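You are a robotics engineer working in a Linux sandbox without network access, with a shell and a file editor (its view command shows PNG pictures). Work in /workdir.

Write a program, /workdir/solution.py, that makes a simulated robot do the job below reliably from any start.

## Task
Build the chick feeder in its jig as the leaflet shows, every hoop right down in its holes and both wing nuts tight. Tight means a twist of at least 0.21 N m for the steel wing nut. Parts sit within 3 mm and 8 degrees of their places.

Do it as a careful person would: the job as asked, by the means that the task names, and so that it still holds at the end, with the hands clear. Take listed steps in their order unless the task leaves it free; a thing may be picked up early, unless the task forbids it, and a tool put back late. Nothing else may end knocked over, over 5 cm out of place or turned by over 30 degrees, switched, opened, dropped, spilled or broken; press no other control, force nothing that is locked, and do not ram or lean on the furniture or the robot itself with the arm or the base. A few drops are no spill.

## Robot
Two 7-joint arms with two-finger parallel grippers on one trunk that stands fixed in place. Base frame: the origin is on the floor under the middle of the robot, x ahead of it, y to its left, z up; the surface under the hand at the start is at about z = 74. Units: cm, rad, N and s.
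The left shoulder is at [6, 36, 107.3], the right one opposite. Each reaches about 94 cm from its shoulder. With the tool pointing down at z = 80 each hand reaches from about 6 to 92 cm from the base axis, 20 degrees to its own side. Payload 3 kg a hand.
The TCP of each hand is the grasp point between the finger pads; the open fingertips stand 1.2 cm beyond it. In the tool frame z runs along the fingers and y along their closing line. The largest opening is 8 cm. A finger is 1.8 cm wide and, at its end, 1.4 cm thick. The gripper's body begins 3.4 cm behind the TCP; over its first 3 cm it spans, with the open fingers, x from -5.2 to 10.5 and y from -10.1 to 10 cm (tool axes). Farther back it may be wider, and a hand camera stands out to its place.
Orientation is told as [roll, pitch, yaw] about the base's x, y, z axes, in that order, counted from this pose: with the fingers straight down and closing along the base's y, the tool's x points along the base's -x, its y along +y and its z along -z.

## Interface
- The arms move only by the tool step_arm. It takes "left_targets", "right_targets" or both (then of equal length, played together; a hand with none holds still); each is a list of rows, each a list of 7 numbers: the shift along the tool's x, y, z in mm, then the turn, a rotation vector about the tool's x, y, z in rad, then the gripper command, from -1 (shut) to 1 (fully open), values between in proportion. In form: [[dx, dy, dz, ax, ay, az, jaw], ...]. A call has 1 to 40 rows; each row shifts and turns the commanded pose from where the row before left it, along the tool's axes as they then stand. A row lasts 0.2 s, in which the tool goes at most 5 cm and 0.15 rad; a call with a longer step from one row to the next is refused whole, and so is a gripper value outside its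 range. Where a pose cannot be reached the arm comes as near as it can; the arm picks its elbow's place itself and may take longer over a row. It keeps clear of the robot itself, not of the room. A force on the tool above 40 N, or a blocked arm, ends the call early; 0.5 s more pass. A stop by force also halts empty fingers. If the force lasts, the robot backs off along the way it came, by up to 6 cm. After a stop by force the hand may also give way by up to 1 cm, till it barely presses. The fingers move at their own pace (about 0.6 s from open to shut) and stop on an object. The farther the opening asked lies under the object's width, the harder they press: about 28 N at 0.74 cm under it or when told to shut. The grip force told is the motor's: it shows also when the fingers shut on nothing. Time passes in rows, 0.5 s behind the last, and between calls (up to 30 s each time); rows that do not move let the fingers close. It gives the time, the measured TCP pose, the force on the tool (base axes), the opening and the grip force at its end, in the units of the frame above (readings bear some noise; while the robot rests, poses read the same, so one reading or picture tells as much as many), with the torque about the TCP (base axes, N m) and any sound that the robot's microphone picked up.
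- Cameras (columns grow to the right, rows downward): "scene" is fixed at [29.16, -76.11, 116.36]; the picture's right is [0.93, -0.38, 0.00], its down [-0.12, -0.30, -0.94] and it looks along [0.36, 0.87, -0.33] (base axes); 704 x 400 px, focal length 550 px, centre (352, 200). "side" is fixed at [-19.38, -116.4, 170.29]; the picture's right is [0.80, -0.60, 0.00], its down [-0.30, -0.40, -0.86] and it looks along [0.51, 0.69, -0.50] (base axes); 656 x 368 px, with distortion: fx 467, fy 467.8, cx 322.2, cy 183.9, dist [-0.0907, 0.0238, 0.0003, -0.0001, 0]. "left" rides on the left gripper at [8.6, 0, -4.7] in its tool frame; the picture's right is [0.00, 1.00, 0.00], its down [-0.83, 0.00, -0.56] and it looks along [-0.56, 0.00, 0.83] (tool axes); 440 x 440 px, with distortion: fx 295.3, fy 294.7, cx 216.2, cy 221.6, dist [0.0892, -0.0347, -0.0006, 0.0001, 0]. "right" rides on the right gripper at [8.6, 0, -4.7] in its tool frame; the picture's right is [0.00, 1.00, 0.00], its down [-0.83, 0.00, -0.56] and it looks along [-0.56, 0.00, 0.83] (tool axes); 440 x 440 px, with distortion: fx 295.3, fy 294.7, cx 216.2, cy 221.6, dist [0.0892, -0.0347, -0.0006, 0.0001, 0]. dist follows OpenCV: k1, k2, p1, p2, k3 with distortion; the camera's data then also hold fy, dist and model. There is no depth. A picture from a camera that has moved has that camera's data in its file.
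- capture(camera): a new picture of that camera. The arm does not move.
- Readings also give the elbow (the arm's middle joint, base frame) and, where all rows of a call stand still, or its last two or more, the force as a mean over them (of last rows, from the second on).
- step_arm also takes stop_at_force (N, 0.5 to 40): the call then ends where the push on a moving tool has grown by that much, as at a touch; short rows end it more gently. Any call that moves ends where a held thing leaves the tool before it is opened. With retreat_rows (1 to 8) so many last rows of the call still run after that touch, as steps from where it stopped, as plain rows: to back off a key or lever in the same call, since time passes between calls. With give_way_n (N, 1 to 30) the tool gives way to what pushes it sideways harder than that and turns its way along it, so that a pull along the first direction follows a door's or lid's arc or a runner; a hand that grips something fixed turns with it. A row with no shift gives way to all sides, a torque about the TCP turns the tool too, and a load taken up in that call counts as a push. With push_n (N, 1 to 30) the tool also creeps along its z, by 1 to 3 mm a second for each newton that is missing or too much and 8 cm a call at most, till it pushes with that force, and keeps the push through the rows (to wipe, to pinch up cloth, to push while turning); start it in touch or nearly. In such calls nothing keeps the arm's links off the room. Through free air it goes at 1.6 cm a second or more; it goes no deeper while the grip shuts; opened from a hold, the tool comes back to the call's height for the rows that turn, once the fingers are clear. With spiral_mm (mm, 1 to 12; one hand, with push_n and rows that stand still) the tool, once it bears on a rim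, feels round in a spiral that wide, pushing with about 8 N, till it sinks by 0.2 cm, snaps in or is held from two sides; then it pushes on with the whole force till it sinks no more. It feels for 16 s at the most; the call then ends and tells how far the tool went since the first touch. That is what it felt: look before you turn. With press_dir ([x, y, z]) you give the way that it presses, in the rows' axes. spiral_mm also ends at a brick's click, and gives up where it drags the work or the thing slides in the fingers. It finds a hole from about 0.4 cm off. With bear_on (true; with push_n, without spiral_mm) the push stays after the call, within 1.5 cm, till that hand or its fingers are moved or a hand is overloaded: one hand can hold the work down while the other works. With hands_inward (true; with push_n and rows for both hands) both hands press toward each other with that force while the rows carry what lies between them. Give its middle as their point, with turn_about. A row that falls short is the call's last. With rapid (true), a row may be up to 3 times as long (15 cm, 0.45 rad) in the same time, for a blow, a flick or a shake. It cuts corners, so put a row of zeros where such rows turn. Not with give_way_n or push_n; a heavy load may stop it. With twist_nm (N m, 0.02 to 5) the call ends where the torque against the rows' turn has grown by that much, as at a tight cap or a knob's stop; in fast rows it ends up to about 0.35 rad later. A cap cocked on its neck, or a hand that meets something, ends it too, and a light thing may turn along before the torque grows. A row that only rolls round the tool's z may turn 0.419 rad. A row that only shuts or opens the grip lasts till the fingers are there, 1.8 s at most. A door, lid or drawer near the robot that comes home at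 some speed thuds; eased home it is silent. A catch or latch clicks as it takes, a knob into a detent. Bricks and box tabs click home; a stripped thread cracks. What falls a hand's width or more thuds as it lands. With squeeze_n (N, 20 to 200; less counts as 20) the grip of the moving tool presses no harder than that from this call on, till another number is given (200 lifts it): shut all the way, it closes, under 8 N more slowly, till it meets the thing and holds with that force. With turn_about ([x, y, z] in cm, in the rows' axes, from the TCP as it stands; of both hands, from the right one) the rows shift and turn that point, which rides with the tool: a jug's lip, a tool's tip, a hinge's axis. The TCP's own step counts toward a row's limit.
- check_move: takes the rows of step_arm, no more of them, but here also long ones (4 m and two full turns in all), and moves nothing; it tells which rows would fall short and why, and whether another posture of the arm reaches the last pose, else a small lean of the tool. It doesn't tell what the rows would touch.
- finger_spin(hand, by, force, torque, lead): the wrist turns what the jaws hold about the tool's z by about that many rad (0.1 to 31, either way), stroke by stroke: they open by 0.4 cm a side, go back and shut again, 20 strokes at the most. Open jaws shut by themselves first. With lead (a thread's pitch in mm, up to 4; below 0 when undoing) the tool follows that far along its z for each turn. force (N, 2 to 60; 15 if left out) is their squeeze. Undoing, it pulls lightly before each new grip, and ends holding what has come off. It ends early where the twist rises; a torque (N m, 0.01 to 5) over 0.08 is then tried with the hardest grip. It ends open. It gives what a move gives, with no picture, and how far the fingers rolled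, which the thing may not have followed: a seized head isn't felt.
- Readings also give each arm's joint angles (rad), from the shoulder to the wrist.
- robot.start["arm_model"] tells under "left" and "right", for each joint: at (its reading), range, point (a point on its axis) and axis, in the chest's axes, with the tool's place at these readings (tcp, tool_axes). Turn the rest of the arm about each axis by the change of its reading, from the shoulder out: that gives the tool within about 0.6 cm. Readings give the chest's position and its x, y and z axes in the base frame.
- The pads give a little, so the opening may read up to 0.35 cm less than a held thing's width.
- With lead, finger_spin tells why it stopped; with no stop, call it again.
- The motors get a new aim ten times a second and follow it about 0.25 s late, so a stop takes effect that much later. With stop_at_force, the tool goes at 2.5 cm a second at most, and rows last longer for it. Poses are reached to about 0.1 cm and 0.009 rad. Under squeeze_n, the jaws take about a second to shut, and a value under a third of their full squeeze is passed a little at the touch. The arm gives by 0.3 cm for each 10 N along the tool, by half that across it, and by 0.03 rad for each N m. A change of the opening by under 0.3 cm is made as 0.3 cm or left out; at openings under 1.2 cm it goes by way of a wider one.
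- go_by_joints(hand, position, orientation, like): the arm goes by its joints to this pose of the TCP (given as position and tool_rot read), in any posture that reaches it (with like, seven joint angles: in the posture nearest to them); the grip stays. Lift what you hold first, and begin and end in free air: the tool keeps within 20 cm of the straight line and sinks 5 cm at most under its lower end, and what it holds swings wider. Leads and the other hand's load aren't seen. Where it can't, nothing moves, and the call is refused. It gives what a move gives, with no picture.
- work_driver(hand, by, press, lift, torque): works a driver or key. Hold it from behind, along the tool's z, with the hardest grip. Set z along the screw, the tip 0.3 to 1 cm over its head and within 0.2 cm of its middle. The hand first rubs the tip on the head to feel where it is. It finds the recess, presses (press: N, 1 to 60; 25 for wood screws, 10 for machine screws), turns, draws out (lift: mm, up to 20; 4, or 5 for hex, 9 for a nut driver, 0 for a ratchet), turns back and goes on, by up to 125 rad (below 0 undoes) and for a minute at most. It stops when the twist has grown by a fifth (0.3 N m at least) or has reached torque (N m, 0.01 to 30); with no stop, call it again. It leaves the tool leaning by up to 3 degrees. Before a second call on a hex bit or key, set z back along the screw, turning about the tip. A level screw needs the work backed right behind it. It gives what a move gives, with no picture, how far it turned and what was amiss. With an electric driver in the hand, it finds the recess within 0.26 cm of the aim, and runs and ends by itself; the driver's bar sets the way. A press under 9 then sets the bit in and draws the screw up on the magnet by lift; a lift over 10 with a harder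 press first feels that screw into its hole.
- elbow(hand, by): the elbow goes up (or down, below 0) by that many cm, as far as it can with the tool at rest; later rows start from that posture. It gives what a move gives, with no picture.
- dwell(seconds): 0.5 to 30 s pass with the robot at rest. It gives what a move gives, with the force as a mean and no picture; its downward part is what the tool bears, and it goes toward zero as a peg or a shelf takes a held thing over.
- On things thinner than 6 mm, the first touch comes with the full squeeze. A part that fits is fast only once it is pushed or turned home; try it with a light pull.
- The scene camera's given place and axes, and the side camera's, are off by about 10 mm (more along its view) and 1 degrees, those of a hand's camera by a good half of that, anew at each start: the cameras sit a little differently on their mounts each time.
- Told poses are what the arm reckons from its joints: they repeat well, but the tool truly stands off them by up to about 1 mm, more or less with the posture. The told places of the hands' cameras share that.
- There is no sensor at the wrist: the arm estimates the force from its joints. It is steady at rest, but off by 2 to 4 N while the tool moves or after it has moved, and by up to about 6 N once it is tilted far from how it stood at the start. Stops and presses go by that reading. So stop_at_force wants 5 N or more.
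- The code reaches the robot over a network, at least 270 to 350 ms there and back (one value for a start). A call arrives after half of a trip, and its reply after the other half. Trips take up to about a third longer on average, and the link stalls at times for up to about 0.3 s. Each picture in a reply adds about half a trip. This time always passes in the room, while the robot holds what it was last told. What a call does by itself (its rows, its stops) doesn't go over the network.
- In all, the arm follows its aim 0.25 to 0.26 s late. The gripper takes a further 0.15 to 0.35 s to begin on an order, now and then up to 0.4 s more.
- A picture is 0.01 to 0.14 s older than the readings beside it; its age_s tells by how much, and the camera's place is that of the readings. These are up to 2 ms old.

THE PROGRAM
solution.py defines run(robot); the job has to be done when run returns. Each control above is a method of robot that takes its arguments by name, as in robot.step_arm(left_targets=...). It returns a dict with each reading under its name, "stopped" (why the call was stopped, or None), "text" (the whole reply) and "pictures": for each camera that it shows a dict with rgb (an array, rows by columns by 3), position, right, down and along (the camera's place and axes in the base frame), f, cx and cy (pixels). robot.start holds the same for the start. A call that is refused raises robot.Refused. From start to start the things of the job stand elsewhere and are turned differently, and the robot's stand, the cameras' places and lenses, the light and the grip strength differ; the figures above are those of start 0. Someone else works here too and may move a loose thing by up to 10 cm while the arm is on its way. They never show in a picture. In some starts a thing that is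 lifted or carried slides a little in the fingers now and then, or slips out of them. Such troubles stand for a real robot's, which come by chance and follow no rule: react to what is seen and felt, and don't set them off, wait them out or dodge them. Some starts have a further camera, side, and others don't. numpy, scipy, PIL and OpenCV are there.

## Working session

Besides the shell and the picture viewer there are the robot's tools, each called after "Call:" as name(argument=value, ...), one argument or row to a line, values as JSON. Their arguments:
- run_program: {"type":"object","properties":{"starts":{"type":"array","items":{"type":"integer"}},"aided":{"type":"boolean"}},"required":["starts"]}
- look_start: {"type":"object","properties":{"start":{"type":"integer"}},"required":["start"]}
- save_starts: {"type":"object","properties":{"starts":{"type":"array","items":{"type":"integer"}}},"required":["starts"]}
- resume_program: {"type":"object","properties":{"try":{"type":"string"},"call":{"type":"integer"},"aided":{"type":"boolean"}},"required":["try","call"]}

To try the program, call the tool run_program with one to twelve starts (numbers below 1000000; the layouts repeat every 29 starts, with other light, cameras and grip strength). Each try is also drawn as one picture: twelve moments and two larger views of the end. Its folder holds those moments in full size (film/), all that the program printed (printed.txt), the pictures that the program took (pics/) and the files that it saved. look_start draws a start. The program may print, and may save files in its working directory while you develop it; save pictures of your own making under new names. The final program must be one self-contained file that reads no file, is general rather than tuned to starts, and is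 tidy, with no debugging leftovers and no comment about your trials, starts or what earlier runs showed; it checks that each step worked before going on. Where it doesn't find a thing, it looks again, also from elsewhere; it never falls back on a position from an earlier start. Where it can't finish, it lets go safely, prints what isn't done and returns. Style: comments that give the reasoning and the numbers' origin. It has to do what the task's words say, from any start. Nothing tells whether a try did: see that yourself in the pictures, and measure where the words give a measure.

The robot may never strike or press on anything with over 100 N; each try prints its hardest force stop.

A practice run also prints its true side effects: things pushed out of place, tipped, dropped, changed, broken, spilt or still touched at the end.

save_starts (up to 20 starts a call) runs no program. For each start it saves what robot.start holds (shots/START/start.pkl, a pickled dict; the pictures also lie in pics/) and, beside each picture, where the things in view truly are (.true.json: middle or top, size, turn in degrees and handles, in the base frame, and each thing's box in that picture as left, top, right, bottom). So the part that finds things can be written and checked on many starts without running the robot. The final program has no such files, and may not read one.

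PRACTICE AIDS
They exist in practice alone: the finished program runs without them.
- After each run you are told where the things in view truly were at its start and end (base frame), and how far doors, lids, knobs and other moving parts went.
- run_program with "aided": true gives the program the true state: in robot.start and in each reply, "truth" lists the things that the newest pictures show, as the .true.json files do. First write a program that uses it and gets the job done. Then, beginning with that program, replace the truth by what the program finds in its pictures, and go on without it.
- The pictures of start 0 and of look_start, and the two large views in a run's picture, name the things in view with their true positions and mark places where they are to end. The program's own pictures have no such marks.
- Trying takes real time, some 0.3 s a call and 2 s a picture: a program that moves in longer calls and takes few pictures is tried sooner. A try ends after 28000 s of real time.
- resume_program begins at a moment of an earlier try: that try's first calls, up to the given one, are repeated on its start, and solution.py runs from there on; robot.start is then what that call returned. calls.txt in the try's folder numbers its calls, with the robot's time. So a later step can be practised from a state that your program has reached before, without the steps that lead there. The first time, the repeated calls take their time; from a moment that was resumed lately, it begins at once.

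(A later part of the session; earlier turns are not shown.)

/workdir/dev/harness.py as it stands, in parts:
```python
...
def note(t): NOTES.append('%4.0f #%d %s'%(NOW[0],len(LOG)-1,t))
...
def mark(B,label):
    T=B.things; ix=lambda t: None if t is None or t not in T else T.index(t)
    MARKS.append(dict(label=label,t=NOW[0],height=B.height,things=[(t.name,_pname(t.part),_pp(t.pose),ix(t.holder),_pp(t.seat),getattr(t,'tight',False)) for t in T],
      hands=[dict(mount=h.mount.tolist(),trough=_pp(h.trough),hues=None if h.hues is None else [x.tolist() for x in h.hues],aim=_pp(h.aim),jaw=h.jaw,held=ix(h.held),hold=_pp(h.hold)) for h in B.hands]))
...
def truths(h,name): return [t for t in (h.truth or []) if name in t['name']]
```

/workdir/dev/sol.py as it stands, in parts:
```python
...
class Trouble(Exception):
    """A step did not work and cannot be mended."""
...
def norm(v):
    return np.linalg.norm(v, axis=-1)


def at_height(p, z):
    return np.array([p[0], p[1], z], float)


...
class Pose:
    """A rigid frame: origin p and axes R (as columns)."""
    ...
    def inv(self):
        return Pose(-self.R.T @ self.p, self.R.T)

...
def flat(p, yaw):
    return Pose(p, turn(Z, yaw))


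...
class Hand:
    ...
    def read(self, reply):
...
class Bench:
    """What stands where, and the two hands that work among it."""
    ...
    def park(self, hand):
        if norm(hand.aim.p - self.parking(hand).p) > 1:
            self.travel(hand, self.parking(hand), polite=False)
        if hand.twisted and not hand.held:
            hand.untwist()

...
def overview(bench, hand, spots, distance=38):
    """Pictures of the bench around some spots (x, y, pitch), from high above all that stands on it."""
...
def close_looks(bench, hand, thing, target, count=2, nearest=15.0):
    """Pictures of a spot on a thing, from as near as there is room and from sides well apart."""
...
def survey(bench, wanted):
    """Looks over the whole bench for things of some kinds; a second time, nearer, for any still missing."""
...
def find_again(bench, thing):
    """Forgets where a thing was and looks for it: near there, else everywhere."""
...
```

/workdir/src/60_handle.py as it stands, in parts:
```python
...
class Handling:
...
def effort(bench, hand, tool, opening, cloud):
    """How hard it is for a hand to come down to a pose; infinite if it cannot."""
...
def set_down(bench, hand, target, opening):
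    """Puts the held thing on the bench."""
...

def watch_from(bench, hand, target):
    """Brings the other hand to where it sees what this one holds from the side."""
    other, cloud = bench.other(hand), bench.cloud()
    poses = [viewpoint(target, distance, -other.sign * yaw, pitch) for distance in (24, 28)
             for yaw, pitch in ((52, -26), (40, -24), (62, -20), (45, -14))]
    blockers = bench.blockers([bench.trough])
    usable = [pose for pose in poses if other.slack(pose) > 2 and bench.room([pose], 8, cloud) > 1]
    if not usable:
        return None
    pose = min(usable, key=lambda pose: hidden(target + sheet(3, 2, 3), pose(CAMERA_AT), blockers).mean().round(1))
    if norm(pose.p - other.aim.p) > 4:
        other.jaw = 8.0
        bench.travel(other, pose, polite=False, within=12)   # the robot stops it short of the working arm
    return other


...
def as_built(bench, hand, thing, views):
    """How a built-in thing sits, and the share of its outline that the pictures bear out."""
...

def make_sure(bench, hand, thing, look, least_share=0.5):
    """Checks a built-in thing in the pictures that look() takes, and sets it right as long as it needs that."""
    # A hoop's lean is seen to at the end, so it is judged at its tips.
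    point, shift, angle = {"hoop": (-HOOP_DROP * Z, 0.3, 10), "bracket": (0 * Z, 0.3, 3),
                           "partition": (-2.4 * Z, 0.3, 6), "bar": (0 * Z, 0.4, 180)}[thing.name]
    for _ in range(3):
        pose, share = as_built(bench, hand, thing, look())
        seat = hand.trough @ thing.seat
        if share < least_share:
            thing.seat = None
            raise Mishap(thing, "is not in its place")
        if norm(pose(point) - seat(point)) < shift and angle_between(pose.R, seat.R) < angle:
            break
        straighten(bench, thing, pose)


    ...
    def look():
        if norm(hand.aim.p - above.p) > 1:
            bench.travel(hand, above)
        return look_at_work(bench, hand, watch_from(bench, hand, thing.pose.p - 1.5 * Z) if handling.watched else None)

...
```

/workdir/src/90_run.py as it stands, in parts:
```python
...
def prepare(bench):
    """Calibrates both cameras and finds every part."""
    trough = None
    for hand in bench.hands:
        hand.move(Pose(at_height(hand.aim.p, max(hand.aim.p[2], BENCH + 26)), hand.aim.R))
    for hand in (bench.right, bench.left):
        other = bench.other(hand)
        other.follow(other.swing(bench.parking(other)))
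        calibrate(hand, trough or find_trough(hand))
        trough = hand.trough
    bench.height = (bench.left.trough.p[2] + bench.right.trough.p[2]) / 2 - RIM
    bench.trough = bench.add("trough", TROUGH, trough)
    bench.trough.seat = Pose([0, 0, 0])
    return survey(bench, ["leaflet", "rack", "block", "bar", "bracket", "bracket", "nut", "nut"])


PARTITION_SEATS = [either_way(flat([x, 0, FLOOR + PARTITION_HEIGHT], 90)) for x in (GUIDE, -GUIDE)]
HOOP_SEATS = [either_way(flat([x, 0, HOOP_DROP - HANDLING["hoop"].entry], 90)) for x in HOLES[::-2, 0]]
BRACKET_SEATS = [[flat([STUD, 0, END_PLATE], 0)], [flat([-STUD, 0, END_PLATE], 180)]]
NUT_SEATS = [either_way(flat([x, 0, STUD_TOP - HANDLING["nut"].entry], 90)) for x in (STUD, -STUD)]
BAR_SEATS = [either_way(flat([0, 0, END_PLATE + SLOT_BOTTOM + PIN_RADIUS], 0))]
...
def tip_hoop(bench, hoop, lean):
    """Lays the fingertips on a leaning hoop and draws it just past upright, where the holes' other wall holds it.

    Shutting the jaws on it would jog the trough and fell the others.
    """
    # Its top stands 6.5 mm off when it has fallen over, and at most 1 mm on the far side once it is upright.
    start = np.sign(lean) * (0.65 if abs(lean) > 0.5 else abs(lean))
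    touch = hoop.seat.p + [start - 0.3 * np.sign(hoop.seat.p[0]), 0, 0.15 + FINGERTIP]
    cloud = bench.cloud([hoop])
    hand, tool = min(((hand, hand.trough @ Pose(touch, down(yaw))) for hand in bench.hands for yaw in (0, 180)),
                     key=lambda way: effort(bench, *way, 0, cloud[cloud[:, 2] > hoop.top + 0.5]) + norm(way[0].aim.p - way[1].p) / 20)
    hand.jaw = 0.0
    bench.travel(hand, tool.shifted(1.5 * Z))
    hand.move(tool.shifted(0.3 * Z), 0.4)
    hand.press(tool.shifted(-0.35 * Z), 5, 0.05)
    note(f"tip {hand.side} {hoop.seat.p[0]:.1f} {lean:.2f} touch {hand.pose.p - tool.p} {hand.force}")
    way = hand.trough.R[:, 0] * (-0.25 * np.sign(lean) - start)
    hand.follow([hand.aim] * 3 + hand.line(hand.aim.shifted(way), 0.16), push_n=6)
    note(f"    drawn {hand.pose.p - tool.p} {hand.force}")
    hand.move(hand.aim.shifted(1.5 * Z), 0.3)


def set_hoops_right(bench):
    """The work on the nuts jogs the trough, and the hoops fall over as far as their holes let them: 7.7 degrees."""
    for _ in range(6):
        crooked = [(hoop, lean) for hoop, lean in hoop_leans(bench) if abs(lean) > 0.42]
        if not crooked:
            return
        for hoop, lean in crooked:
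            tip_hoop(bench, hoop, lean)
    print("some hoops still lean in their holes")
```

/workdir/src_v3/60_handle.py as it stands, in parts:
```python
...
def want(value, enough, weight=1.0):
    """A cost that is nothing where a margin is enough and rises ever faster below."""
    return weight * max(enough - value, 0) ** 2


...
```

```bash
cd /workdir && cat src/70_nuts.py; cat dev/harness.py; cat dev/e16.py; cat dev/e18.py; cat dev/n.sh
```

```text
# ------------------------------------------------------------- the wing nuts

BETWEEN_TIPS = WING_LEVEL * Z


def resting(R):
    """A nut with some axes that rests on the level z = 0, with the middle of its wing tips over the origin."""
    points = (NUT.outline.points - BETWEEN_TIPS) @ R.T
    return Pose(-R @ BETWEEN_TIPS - points[:, 2].min() * Z, R)


# It stands, lies with its wings level, lies rolled onto either wing, or lies on both wings with its base up.
STANDING, LYING, *ASKEW = [resting(turn(X, tilt) @ turn(Z, spin)) for tilt, spin in ((0, 0), (90, 0), (90, 19), (90, -19), (117, 0))]
# To stand it up, a hand takes it by its wing tips and pitches over by more than 55 degrees; from within
# 36 degrees of upright it falls onto its base.  Pairs of pitches for taking and for letting go:
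# A rolled nut has one tip on the bench, which only the whole lower edge of a pad catches.
TURN_UP = {"level": [(-8, 56), (0, 60), (6, 64)], "rolled": [(0, 58), (0, 62)], "base up": [(-25, 60)]}
# A nut may lie so near the jig that the fingers only fit if they take it with part of their width.
ANY_WAY = list(itertools.product(range(0, 360, 15), (-24, -17, -9, 0, 8, 16, 26, 38), (0, -0.4, 0.4, -0.65, 0.65)))
FEEDER = solid(([-12.6, -3.6, 0], [12.6, 3.6, 4.6]), ([-12.6, -2, 0], [12.6, 2, 8.6]))   # all that will stand on the trough


def off_the_bench(rest, ways):
    """How to take a resting nut in some ways (yaw, pitch, aside): midway between the points that the pads will meet."""
    points, upright, found = rest(NUT.outline.points), rest.R[2, 2] > 0.7, []
    for yaw, pitch, aside in ways:
        along = points @ heading(yaw + 90)
        ends = [np.average(points, axis=0, weights=np.exp(k * along / 0.08)) for k in (-1, 1)]
        askew = abs((ends[1] - ends[0]) @ heading(yaw))
        middle = (ends[0] + ends[1]) / 2 + aside * heading(yaw)
        height = pad_height(pitch) + 0.3 * upright
        found.append(grip_at(at_height(middle, height), yaw, pitch, 2 * askew + 10 * aside ** 2, rest))
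    return Handling(found, 4.2, (1.0 if ways is ANY_WAY else 2.5, 3.3), grounded=not upright)


def fit_nut(bench, nut, views, level):
    """The best (merit, pose) for a nut that stands or lies on a level, near where it is thought to be."""
    others, blockers, fits = bench.standing([nut]), bench.blockers([nut]), []
    # The sides of an upright nut mirror the wood; only what faces up looks like steel.
    tops = [piece[piece[:, 2] > low] for piece, low in zip(NUT_PIECES, (0.9, 1.6, 1.6))]
    for rest in [STANDING, LYING] + ASKEW:
        pieces, yaws = (tops, range(0, 180, 15)) if rest is STANDING else (NUT_PIECES, range(0, 360, 15))
        for share, guess in match_shape(views, pieces, "steel", [flat(level * Z, yaw) @ rest for yaw in yaws], nut.middle, 3.0, others)[:2]:
            place = lambda v: sliding(guess)(v).nudged([0, 0, 0, 0, 0, np.radians(v[3])]).shifted(v[4] * Z)
            spin = 6 if abs(rest.R[2, 2]) < 0.1 else 0.01
            pose, edges = fit_outline(views, NUT.outline, place, np.array([0.1, 0.1, 6, spin, 0.05]), (5, 3, 2, 1.5),
                                      lambda pose: NUT.solids(pose) + blockers)
            fits.append((edges + 0.2 * share, pose))
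    note(f"study {[round(float(f[0]), 2) for f in fits]}")
    return max(fits, key=lambda fit: fit[0])


def study_nut(bench, nut):
    """Finds out from close by where a nut is, and returns how it rests."""
    hand = max(bench.hands, key=lambda hand: min(hand.slack(Pose(nut.middle + 8 * Z, down())), 8) - norm(hand.aim.p - nut.middle) / 8)
    views, level = close_looks(bench, hand, nut, at_height(nut.middle, bench.height + 0.7)), hand.trough.p[2] - RIM
    merit, pose = fit_nut(bench, nut, views, level) if views else (0, None)
    note(f"  {hand.side} {pose and np.round(pose(Z), 1)} {pose and np.round(pose.R[2], 2)}")
    if merit < 0.78:                     # nuts reach 0.9 and more, other things 0.7 at the most
        if nut.part is NUT_SPOT:
            bench.add("blemish", NUT_SPOT, nut.pose)   # so that the next search passes over it
        raise Mishap(nut, "is not where it seemed to be")
    rest = resting(turn(Z, -pose.yaw) @ pose.R)
    nut.part, nut.pose = NUT, flat(at_height(pose(BETWEEN_TIPS), level), pose.yaw) @ rest
    return rest


def beside_feeder(bench, nut):
    return np.vstack([bench.cloud([nut]), bench.trough.pose(FEEDER.cloud)])


def ease(bench, pose, handling, hands, cloud):
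    return min(effort(bench, hand, pose @ hold.inv(), handling.opening, cloud) for hand in hands for _, hold in handling.grips)


def free_spots(bench, nut, rest, handling, hands, otherwise=np.inf):
    """Pairs (cost, flat pose) on the near half of the bench where one of some hands could take a resting nut.

    otherwise: the cost of a spot where they could not.
    """
    cloud, spots = beside_feeder(bench, nut), []
    for x, y in itertools.product((40, 45, 50, 58), range(-42, 43, 7)):
        space = norm(cloud[:, :2] - [x, y]).min()
        for yaw in range(0, 360, 45) if space > 5 else ():
            spot = flat([x, y, bench.height], yaw)
            cost = min(ease(bench, spot @ rest, handling, hands, cloud), otherwise)
            spots.append((cost + want(space, 13, 0.03) + norm(spot.p - nut.pose.p) / 15, spot))
    return sorted((spot for spot in spots if spot[0] < np.inf), key=lambda spot: spot[0])


def raised(release, handling):
    """A pose for letting go over the level z = 0, raised as far as the hand needs to clear that."""
    low, high, needed = hand_boxes(handling.opening)
    corners = (release @ handling.grips[0][1].inv())(box_corners(low, high))
    return release.shifted(max((needed - corners[..., 2].min(1)).max(), 0) * Z)


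def stand_up(bench, nut, hand):
    """Moves and turns a nut until it stands upright where a hand can take it.  Returns False if it is hemmed in."""
    to_stud = STANDING, HANDLING["nut"], [hand]
    to_turn = LYING, off_the_bench(LYING, [(90, -25, 0)]), bench.hands
    for _ in range(8):
        rest, choices = study_nut(bench, nut), []
        upright = rest.R[2, 2] > 0.7
        if upright and ease(bench, nut.pose, HANDLING["nut"], [hand], beside_feeder(bench, nut)) < 2.5:
            return True
        if not upright:
            spots = free_spots(bench, nut, *to_stud, otherwise=6)
            for take, leave in TURN_UP["base up" if rest.R[2, 2] < -0.2 else "rolled" if abs(rest.R[2, 0]) > 0.12 else "level"]:
                handling = off_the_bench(rest, [(90, take, 0)])
                release = raised(resting(turn(X, take - leave) @ rest.R), handling)
                targets = [(cost + (leave - 56) / 3, spot @ release) for cost, spot in spots]
                choices.append((plan(bench, [nut], handling, targets), handling, targets))
        choices = [choice for choice in choices if choice[0] and choice[0][0] < 15]
        if not choices:
            # It is only moved for now, to where there is room for the next step.
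            handling = off_the_bench(rest, ANY_WAY)
            targets = [(cost, spot @ rest) for cost, spot in free_spots(bench, nut, *(to_stud if upright else to_turn))]
            choices = [(plan(bench, [nut], handling, targets), handling, targets)]
            if choices[0][0] is None:
                return False
        (cost, mover, _, hold, index), handling, targets = min(choices, key=lambda choice: choice[0][0])
        note(f"plan nut move {mover.side} {cost:.1f} {len(handling.grips)} to {np.round(targets[index][1].p)} {targets[index][1].yaw:.0f} pitch {angle_between((nut.pose @ hold.inv()).R, down(mover.split(nut.pose @ hold.inv())[0])):.0f} yaw {mover.split(nut.pose @ hold.inv())[0]:.0f} -> {mover.split(targets[index][1] @ hold.inv())[0]:.0f}")
        pick(bench, mover, nut, hold, handling)
        set_down(bench, mover, targets[index][1], handling.opening)
    return False


def stand_nuts_up(bench):
    """Done before all else, as the hoops would bar the way to a nut that lies beside the jig."""
    for hand in bench.hands:
        persist(bench, lambda: stand_up(bench, loose(bench, "nut", lambda nut: nut.part is NUT_SPOT)[0], hand))


class Spanner:
    """A hand at a stud.  It leans away from the bracket, which lets it swing 45 degrees to either side."""

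    SWING, OPENING = 45, 3.9
    TRAVEL, TURNS = 0.58, 6              # from the thread's start down to the bracket; M6 has a pitch of 1 mm

    def __init__(self, bench, hand, nut):
        self.bench, self.hand, self.nut = bench, hand, nut
        self.start = nut.seat.p          # where the nut met the thread
        self.swing, self.sunk = 0.0, 0.0

    @property
    def yaw(self):
        return self.hand.trough.yaw + (180 if self.start[0] > 0 else 0)

    def tool(self, swing, rise=0.0):
        # The pads span the wing tips and the top of the body; 2.5 mm inward, their lowest corner clears the jig.
        R = down(self.yaw + swing, NUT_PITCH)
        pad = self.hand.trough(self.start) + (1.5 - 0.75 * self.sunk + rise) * Z + 0.25 * heading(self.yaw + swing)
        return Pose(pad - R @ PAD, R)

    def turn_to(self, swing, step=8.0, **options):
        swings = np.linspace(self.swing, swing, int(np.ceil(abs(swing - self.swing) / step)) + 1)[1:]
        stopped = self.hand.follow([self.tool(s) for s in swings], **options)
        self.swing = wrap(self.hand.split(self.hand.pose)[0] - self.yaw) if stopped else swing
        return stopped

    def look(self):
        """A picture from above the nut."""
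        bench, hand, lifted = self.bench, self.hand, self.tool(self.swing, 2.5)
        hand.jaw = self.OPENING
        if norm(hand.aim.p - lifted.p) < 3:
            hand.follow(hand.line(lifted, 1.0) + hand.swing(self.tool(0, 5), lifted))
        else:
            bench.travel(hand, self.tool(0, 5))
        self.swing = 0.0
        return look_at_work(bench, hand, None)[0]

    def wings(self):
        """The swing at which the pads are parallel to the nut's wings."""
        bench, hand, nut, view = self.bench, self.hand, self.nut, self.look()
        blockers = bench.blockers([nut]) + hand.solids()
        boxes, fits = (lambda pose: NUT.solids(pose) + blockers), []
        guesses = [hand.trough @ flat(self.start - self.sunk * Z, yaw) for yaw in range(0, 180, 10)]
        for guess in sorted(guesses, key=lambda pose: -support([view], NUT.outline.placed(pose), boxes(pose), 3)[0])[:4]:
            fits.append(fit_outline([view], NUT.outline, lambda v: sliding(guess)(v).shifted(v[3] * Z),
                                    np.array([0.08, 0.08, 5, 0.08]), (5, 3, 2, 1.5), boxes))
        pose, share = max(fits, key=lambda fit: fit[1])
        note(f"wings {[round(f[1], 2) for f in fits]} {np.round(hand.trough.inv()(pose.p) - self.start, 2)} {pose.yaw:.0f} {[(t['centre'], t['yaw'], t['tilt']) for t in truths(hand, 'nut') if norm(t['centre'] - nut.pose.p) < 3]}")
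        return wrap(pose.yaw - self.yaw - 40, 180) + 40

    def shut(self):
        self.hand.grip(0)
        if self.hand.opening < 1.0:      # the nut's body is 1.4 cm across, the stud 0.6
            self.hand.grip(self.OPENING)
            self.hand.move(self.tool(self.swing, 3), 1.0)
            self.nut.seat = None
            raise Mishap(self.nut, "is not on its stud")

    def come_down(self, swing):
        self.hand.follow(self.hand.swing(self.tool(swing, 2.5)))
        self.hand.settle(self.tool(swing))
        self.swing = swing

    def spin_down(self):
        """Quarter turns, on the wing tips and on the body by turns, until the nut is nearly seated."""
        self.look()
        self.come_down(0)
        turned = 0.0
        while turned < 360 * self.TURNS - 140:
            start = self.swing
            self.shut()
            self.sunk = self.TRAVEL * (turned + 90) / (360 * self.TURNS)
            stiff = self.turn_to(-self.SWING, twist_nm=0.45)
            note(f"stroke {turned:.0f} {start:.0f}->{self.swing:.0f} w {self.hand.opening} M {self.hand.moment[2]:.2f} F {self.hand.force}")
            self.hand.grip(self.OPENING)
            if stiff:
                break
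            turned += start - self.swing
            self.turn_to(self.SWING)

    def tighten(self):
        """Short strokes, in which the pads' edges drive the wings, until the nut has withstood the twist three times."""
        hand, held = self.hand, 0
        for _ in range(50):
            # The edges meet the wings 33 degrees past parallel; 15 degrees on, a fast nut has pried the jaws open.
            self.come_down(float(np.clip(self.wings() - 20, 28 - self.SWING, self.SWING)))
            self.shut()
            start, width = self.swing, hand.opening
            self.turn_to(start - 28, 3, twist_nm=0.9)
            loaded, pried, force = hand.moment[2], hand.opening - width, hand.force
            hand.grip(self.OPENING)
            # The told moment is off by up to 0.2 N m after a move, but the same before and after letting go.
            twist = loaded - hand.moment[2]
            note(f"tighten {start:.0f}->{self.swing:.0f} w {width} pried {pried:.2f} twist {twist:.2f} F {force} {hand.force}")
            held += twist > 0.3
            if held == 3:
                self.sunk = self.TRAVEL
                self.nut.seat = flat(self.start - self.TRAVEL * Z, self.wings() + self.yaw - hand.trough.yaw)
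                return
        raise Trouble("the nut does not get tight")


def screw_on(bench, hand, seats):
    """Puts a nut on the stud on a hand's side and tightens it."""
    handling = HANDLING["nut"]
    nut = min(loose(bench, "nut"), key=lambda nut: (nut.pose.R[2, 2] < 0.7, ease(bench, nut.pose, handling, [hand], bench.cloud())))
    choice = stand_up(bench, nut, hand) and plan(bench, [nut], handling, [(0, bench.trough.pose @ seat) for seat in seats], [hand])
    if not choice:
        raise Trouble("no hand can get at the nut")
    pick(bench, hand, nut, choice[3], handling)
    insert(bench, hand, seats[choice[4]], handling)
    mark(bench, "screw")
    spanner = Spanner(bench, hand, nut)
    spanner.spin_down()
    mark(bench, "tighten")
    # The strokes jog the trough, and the bracket creeps round its stud; once clamped it would stay so.
    bracket = min((t for t in bench.things if t.name == "bracket"), key=lambda t: norm(t.pose.p - nut.pose.p))
    make_sure(bench, hand, bracket, lambda: [spanner.look()], 0)
    spanner.tighten()


# ---- dev harness
import pickle, time
np.set_printoptions(suppress=True,precision=3,linewidth=200)
LOG=[]; TAG=['']
_look=Hand.look
def _logged(s):
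    r=s.robot.capture(camera=s.side); pic=r['pictures'][s.side]
    import sys
    LOG.append(dict(tag=TAG[0] or sys._getframe(1).f_code.co_name,side=s.side,pic=pic,p=s.pose.p,R=s.pose.R,q=s.joints,open=s.opening,truth=r.get('truth'),mount=s.mount.copy(),hues=s.hues,aim=(s.aim.p,s.aim.R),hold=s.held and (s.held.name,s.hold.p,s.hold.R),t=s.reply['time_s'],trough=None if s.trough is None else (s.trough.p,s.trough.R)))
    s.truth=r.get('truth')
    return View(pic,s.mount,s.opening,s.hues)
Hand.look=_logged
def show(s,tag=''):
    print(tag,s.side[0],'t%.0f'%s.reply['time_s'],s.pose.p,np.round(np.degrees(s.reply[s.side+'_tool_rot']),1),'F',s.force,'M',s.moment,'op',s.opening,(s.reply['stopped'] or '')[:90])
def dump(): pickle.dump(LOG,open('log.pkl','wb'))
def run(robot):
    try: main(robot)
    finally: dump()

NOTES=[]; NOW=[0]
_read=Hand.read
def _rd(s,reply):
    _read(s,reply); NOW[0]=reply['time_s']
    if reply.get('stopped'): note('STOP '+reply['stopped'][:110]+' %s F%s'%(s.pose.p,s.force))
Hand.read=_rd
def note(t): NOTES.append('%4.0f #%d %s'%(NOW[0],len(LOG)-1,t))
_dump=dump
def dump():
    _dump(); open('notes.txt','w').write('\n'.join(NOTES)+'\n')

# ---- checkpoints for resume_program
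MARKS=[]
def _pp(P): return None if P is None else (P.p.tolist(),P.R.tolist())
def _pq(P): return None if P is None else Pose(*P)
def _pname(part): return next(k for k,v in globals().items() if v is part)
def mark(B,label):
    T=B.things; ix=lambda t: None if t is None or t not in T else T.index(t)
    MARKS.append(dict(label=label,t=NOW[0],height=B.height,things=[(t.name,_pname(t.part),_pp(t.pose),ix(t.holder),_pp(t.seat),getattr(t,'tight',False)) for t in T],
      hands=[dict(mount=h.mount.tolist(),trough=_pp(h.trough),hues=None if h.hues is None else [x.tolist() for x in h.hues],aim=_pp(h.aim),jaw=h.jaw,held=ix(h.held),hold=_pp(h.hold)) for h in B.hands]))
def restore(robot,S):
    B=Bench(robot); B.height=S['height']
    for n,p,P,_,seat,tight in S['things']: t=B.add(n,globals()[p],_pq(P)); t.seat=_pq(seat); t.tight=tight
    for t,row in zip(B.things,S['things']): t.holder=None if row[3] is None else B.things[row[3]]
    B.trough=next(t for t in B.things if t.name=='trough')
    for h,d in zip(B.hands,S['hands']):
        h.mount=np.array(d['mount']); h.trough=_pq(d['trough']); h.hues=[np.array(x) for x in d['hues']]; h.aim=_pq(d['aim']); h.jaw=d['jaw']
        h.held=None if d['held'] is None else B.things[d['held']]; h.hold=_pq(d['hold'])
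    return B
_dump2=dump
def dump():
    _dump2(); pickle.dump(MARKS,open('marks.pkl','wb'))
def truths(h,name): return [t for t in (h.truth or []) if name in t['name']]
def dev_persist(B,step):
    for _ in range(8):
        mark(B,"step")
        try: return step()
        except Mishap as m:
            t=m.thing; h=min(B.hands,key=lambda h:norm(h.pose.p-t.pose.p))
            note(f"MISHAP {m} {t.pose.p}"); print(m, np.round(t.pose.p,1), 't',NOW[0])
            mark(B,"mishap")
            if 'slipped' in str(m) or 'not in its place' in str(m):
                x,y=t.pose.p[:2]; old=t.pose; t.pose=None; TAG[0]='drop'
                overview(B,h,[(min(x,78),y-7,26),(min(x,78),y+7,10)],34); TAG[0]=''
                t.pose=old
                tr=min(truths(h,t.name),key=lambda q:(q['tilt']<20 and t.name!='nut' and t.name!='bar')*30+norm(np.array(q['centre'][:2])-old.p[:2]),default=None)
                print('   lies',tr and (tr['centre'],tr['yaw'],tr['tilt']))
                if t.name!='nut' and tr and (tr['tilt']>20): raise Trouble('dropped')
            find_again(B,t)
    raise Trouble('8')
def main(robot):
    global persist
    persist=dev_persist
    B=Bench(robot); m=prepare(B)
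    if m: print('missing',m)
    for t in B.things: note(f'{t.name} {t.pose.p} {t.pose.yaw:.1f}')
    try:
        stand_nuts_up(B)
        for kind,places in (('partition',PARTITION_SEATS),('hoop',HOOP_SEATS),('bracket',BRACKET_SEATS)):
            for seats in places: persist(B,lambda:build_in(B,kind,seats))
        for h,seats in zip(B.hands,NUT_SEATS): persist(B,lambda:screw_on(B,h,seats))
        persist(B,lambda:set_hoops_right(B))
        persist(B,lambda:build_in(B,'bar',BAR_SEATS[0]))
    except Trouble as e: print('TROUBLE',e)
    for h in B.hands:
        if not h.held: B.park(h)
    B.left.look(); print([t['tilt'] for t in truths(B.left,'hoop')])
def main(robot):
    B=restore(robot,STATE)
    set_hoops_right(B)
    build_in(B,'bar',BAR_SEATS[0])
    hoop_leans(B)
    for h in B.hands: B.park(h)
#!/bin/bash
# n.sh run start [grep -v pattern]
grep -v "${3:-^$}" /workdir/runs/$(printf %03d $1)*_start$2/notes.txt | sed 's/stopped in row//; s/the force on the tool changed by as much as was asked; the commanded pose now l//; s/the torque grew by the amount asked; the commanded pose is now the measured one/TQ/' | cut -c1-${W:-170}
```

```bash
cd /workdir && cat dev/slips.py && python3 dev/slips.py 10 2>&1 | tail -50
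```

```text
import glob,re,collections,sys
import numpy as np
tot=collections.Counter(); per=collections.defaultdict(collections.Counter)
for f in sorted(glob.glob('/workdir/runs/*/notes.txt')):
    run=f.split('/')[-2]; kind=None; tg=0; w=0; st=int(run.split('start')[1].split('_')[0])
    if int(run[:3])<int(sys.argv[1]): continue
    for l in open(f):
        m=re.match(r'\s*(\d+) #\d+ (.*)',l)
        if not m: continue
        t,x=int(m[1]),m[2]
        if x.startswith('refit'): kind=x.split()[1]
        if x.startswith('grip'): tg=t; tot[kind]+=1; per[st][kind]+=1; w=x.split()[1]
        if 'left the tool' in x and x.startswith('STOP'): print(run,kind,'DROP after',t-tg,'t',t,'w',w,x[x.find('['):][:24])
        if x.startswith('hold'):
            v=[np.array(b.split(),float) for b in re.findall(r'\[([^\]]*)\]',x)]
            if len(v)>=2 and (np.linalg.norm(v[0])>0.45 or np.abs(v[1]).max()>5): print(run,kind,'slide after',t-tg,'t',t,x[:70])
print(tot); print({s:sum(c.values()) for s,c in per.items()})
015_start12 None slide after 236 t 236 hold partition 0.57 [-0.48 -0.    0.09] [-0.  -0.1  0. ]
015_start12 None slide after 286 t 286 hold partition 0.64 [-0.52  0.02 -0.02] [-0.   0.3  0.4]
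015_start12 None slide after 305 t 305 hold partition 0.62 [-0.38  0.01  0.26] [-0.1  3.3  0.1]
015_start12 None slide after 330 t 330 hold partition 0.62 [ 0.02 -0.01 -0.45] [-0.2  1.2 -0. ]
017_start7 None slide after 549 t 549 hold bracket 0.56 [-0.   -0.94 -0.84] [-3.5  0.  -0.1]
017_start7 None slide after 554 t 554 hold bracket 0.61 [-0.05  0.8   0.08] [3.5 0.2 0.1]
017_start7 None slide after 561 t 561 hold bracket 0.96 [-0.07  0.45  0.18] [ 1.2  0.4 -0.1]
017_start7 None slide after 575 t 575 hold bracket 0.92 [ 0.26 -0.31 -0.57] [-1.9 -1.4 -0.2]
017_start7 None DROP after 643 t 643 w 0 e
021_start0 nut slide after 53 t 394 hold nut 0.87 [-0.01  0.11 -0.01] [ 5.7 -0.1 -0.1]
021_start0 nut slide after 81 t 422 hold nut 0.90 [ 0.    0.19 -0.01] [ 5.4  0.1 -0.2]
021_start0 nut slide after 52 t 843 hold nut 0.85 [ 0.  -0.1  0.1] [-8.8  0.  -0.1]
021_start20 nut slide after 5 t 787 hold nut 0.84 [0.01 0.01 0.06] [ 6.1  0.  -0. ]
021_start20 nut DROP after 314 t 1096 w 2.99 [ 64.47 -12.92  78.12] F
021_start5 nut DROP after 7 t 139 w 2.98 [39.77 20.65 84.82] F[0.
022_start0 nut DROP after 6 t 240 w 2.88 [ 49.39 -41.96  77.05] F
022_start1 nut DROP after 8 t 724 w 2.97 [58.77  4.95 79.85] F[-0
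022_start5 bracket slide after 6 t 353 hold bracket 0.55 [-0.13 -0.15 -0.79] [-0.1  0.7 -0.3]
022_start5 bracket slide after 8 t 355 hold bracket 0.53 [-0.09  2.29  0.92] [12.   0.3  0.6]
022_start5 bracket slide after 12 t 359 hold bracket 0.66 [-0.01 -0.37 -0.43] [-1.6  0.1 -0.1]
022_start5 bracket slide after 23 t 370 hold bracket 0.71 [-0.02 -0.28 -0.42] [-1.3  0.2 -0. ]
023_start11 nut DROP after 2 t 249 w 2.83 [ 43.84 -11.89  77.2 ] F
023_start11 nut DROP after 2 t 312 w 2.81 [ 43.92 -11.95  76.27] F
025_start0 nut DROP after 7 t 200 w 2.98 [ 57.97 -13.66  81.06] F
025_start7 partition DROP after 4 t 274 w 0.15 [53.08 20.85 84.88] F[-0
026_start0 nut DROP after 6 t 250 w 2.98 [ 43.06 -13.56  79.35] F
026_start0 nut DROP after 6 t 312 w 2.88 [ 41.09 -13.61  78.9 ] F
026_start11 bar slide after 18 t 1758 hold bar 0.88 [-0.14  0.04 -1.09] [0.  7.  0.2]
026_start6 nut DROP after 4 t 179 w 3.0 [ 72.31 -23.8   86.72] F
029_start8 bar slide after 9 t 1831 hold bar 0.97 [0.01 0.01 0.53] [ 0.  -3.2  0.2]
Counter({'nut': 273, 'hoop': 108, 'bracket': 36, 'partition': 33, 'bar': 5})
{5: 44, 0: 35, 1: 32, 20: 55, 11: 69, 14: 29, 3: 48, 7: 31, 10: 19, 2: 16, 4: 21, 6: 18, 8: 24, 9: 14}
```

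```bash
cd /workdir && python3 - <<'EOF'
import re
p='src/90_run.py'; s=open(p).read()
s=s.replace("start = np.sign(lean) * (0.65 if abs(lean) > 0.5 else abs(lean))","start = 0.65 * np.sign(lean)")
s=s.replace("(-0.25 * np.sign(lean) - start)","(-0.3 * np.sign(lean) - start)")
s=s.replace("if abs(lean) > 0.42]","if abs(lean) > 0.36]")
s+='''

def stand_clear(bench):
    """Puts down whatever a hand still holds, and takes both hands away from the work."""
    for hand in bench.hands:
        try:
            if hand.held:
                put_aside(bench, hand)
            bench.park(hand)
        except (Trouble, Mishap, bench.robot.Refused) as trouble:
            print(f"the {hand.side} hand stays where it is: {trouble}")


def run(robot):
    bench = Bench(robot)
    steps = [("finding the parts", prepare, ()), ("standing the wing nuts up", stand_nuts_up, ())]
    for kind, places in (("partition", PARTITION_SEATS), ("hoop", HOOP_SEATS), ("bracket", BRACKET_SEATS)):
        steps += [(f"{kind} {i + 1}", build_in, (kind, seats)) for i, seats in enumerate(places)]
    steps += [(f"{hand.side} wing nut", screw_on, (hand, seats)) for hand, seats in zip(bench.hands, NUT_SEATS)]
    steps += [("setting the hoops upright", set_hoops_right, ()), ("spinner bar", build_in, ("bar", BAR_SEATS[0]))]
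    try:
        while steps:
            _, step, arguments = steps[0]
            persist(bench, lambda: step(bench, *arguments))
            del steps[0]
        print("the chick feeder is built")
    except (Trouble, robot.Refused) as trouble:
        print(f"{trouble}.  Not done: {', '.join(name for name, _, _ in steps)}")
    stand_clear(bench)
'''
s=s.replace('''    return survey(bench, ["leaflet", "rack", "block", "bar", "bracket", "bracket", "nut", "nut"])''','''    survey(bench, ["leaflet", "rack", "block", "bar", "bracket", "bracket", "nut", "nut"])''')
open(p,'w').write(s)
p='src/60_handle.py'; s=open(p).read()
s=s.replace('''def make_sure(bench, hand, thing, look, least_share=0.5):''','''def make_sure(bench, hand, thing, look):''')
s=s.replace('''        seat = hand.trough @ thing.seat
        if share < least_share:
''','''        if share < 0.65:                 # perhaps only a poor point of view
            pose, share = as_built(bench, hand, thing, close_looks(bench, hand, thing, thing.middle, 3, 19))
        seat = hand.trough @ thing.seat
        if share < 0.55:
''')
s=s.replace('''def watch_from(''','''def put_aside(bench, hand):
    """Lays the held thing on a free spot of the bench, as it hangs in the jaws."""
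    thing, cloud = hand.held, bench.cloud()
    now = hand.pose @ hand.hold
    rest = Pose(-at_height(now(thing.part.cloud).mean(0) - now.p, (now(thing.part.cloud) - now.p)[:, 2].min()), now.R)
    spots = [flat([x, y, bench.height], yaw) @ rest for x in (40, 46, 52) for y in range(-42, 43, 7) for yaw in range(0, 360, 45)]
    target = min(spots, key=lambda spot: effort(bench, hand, spot @ hand.hold.inv(), hand.opening + 2, cloud)
                 + want(cKDTree(cloud).query(spot(thing.part.cloud))[0].min(), 8) + norm(spot.p - now.p) / 15)
    set_down(bench, hand, target, hand.opening + 2)


def watch_from(''')
open(p,'w').write(s)
p='src/70_nuts.py'; s=open(p).read()
s=s.replace("lambda: [spanner.look()], 0)","lambda: [spanner.look()])")
open(p,'w').write(s)
p='dev/harness.py'; s=open(p).read()
s=s.replace('''def run(robot):
    try: main(robot)''','''job=run
def run(robot):
    try: main(robot)''')
open(p,'w').write(s)
EOF
cat > dev/e19.py <<'EOF'
BB=[None]
def dev_persist(B,step):
    BB[0]=B
    for _ in range(8):
        mark(B,"step")
        try: return step()
        except Mishap as m:
            t=m.thing; h=min(B.hands,key=lambda h:norm(h.pose.p-t.pose.p))
            note(f"MISHAP {m} {t.pose.p}"); print(m, np.round(t.pose.p,1), 't',NOW[0])
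            mark(B,"mishap")
            if 'slipped' in str(m) or 'not in its place' in str(m):
                x,y=t.pose.p[:2]; old=t.pose; t.pose=None; TAG[0]='drop'
                overview(B,h,[(min(x,78),y-7,26),(min(x,78),y+7,10)],34); TAG[0]=''
                t.pose=old
                tr=min(truths(h,t.name),key=lambda q:(q['tilt']<20 and t.name!='nut' and t.name!='bar')*30+norm(np.array(q['centre'][:2])-old.p[:2]),default=None)
                print('   lies',tr and (tr['centre'],tr['yaw'],tr['tilt']))
                if t.name!='nut' and tr and (tr['tilt']>20): raise Trouble('dropped')
            find_again(B,t)
    raise Trouble('8')
def main(robot):
    global persist
    persist=dev_persist
    job(robot)
    B=BB[0]
    B.left.look(); print([t['tilt'] for t in truths(B.left,'hoop')], NOW[0])
EOF
echo "STATE=None" > dev/st.py; dev/build.sh e19 && echo ok
```

```text
ok
```

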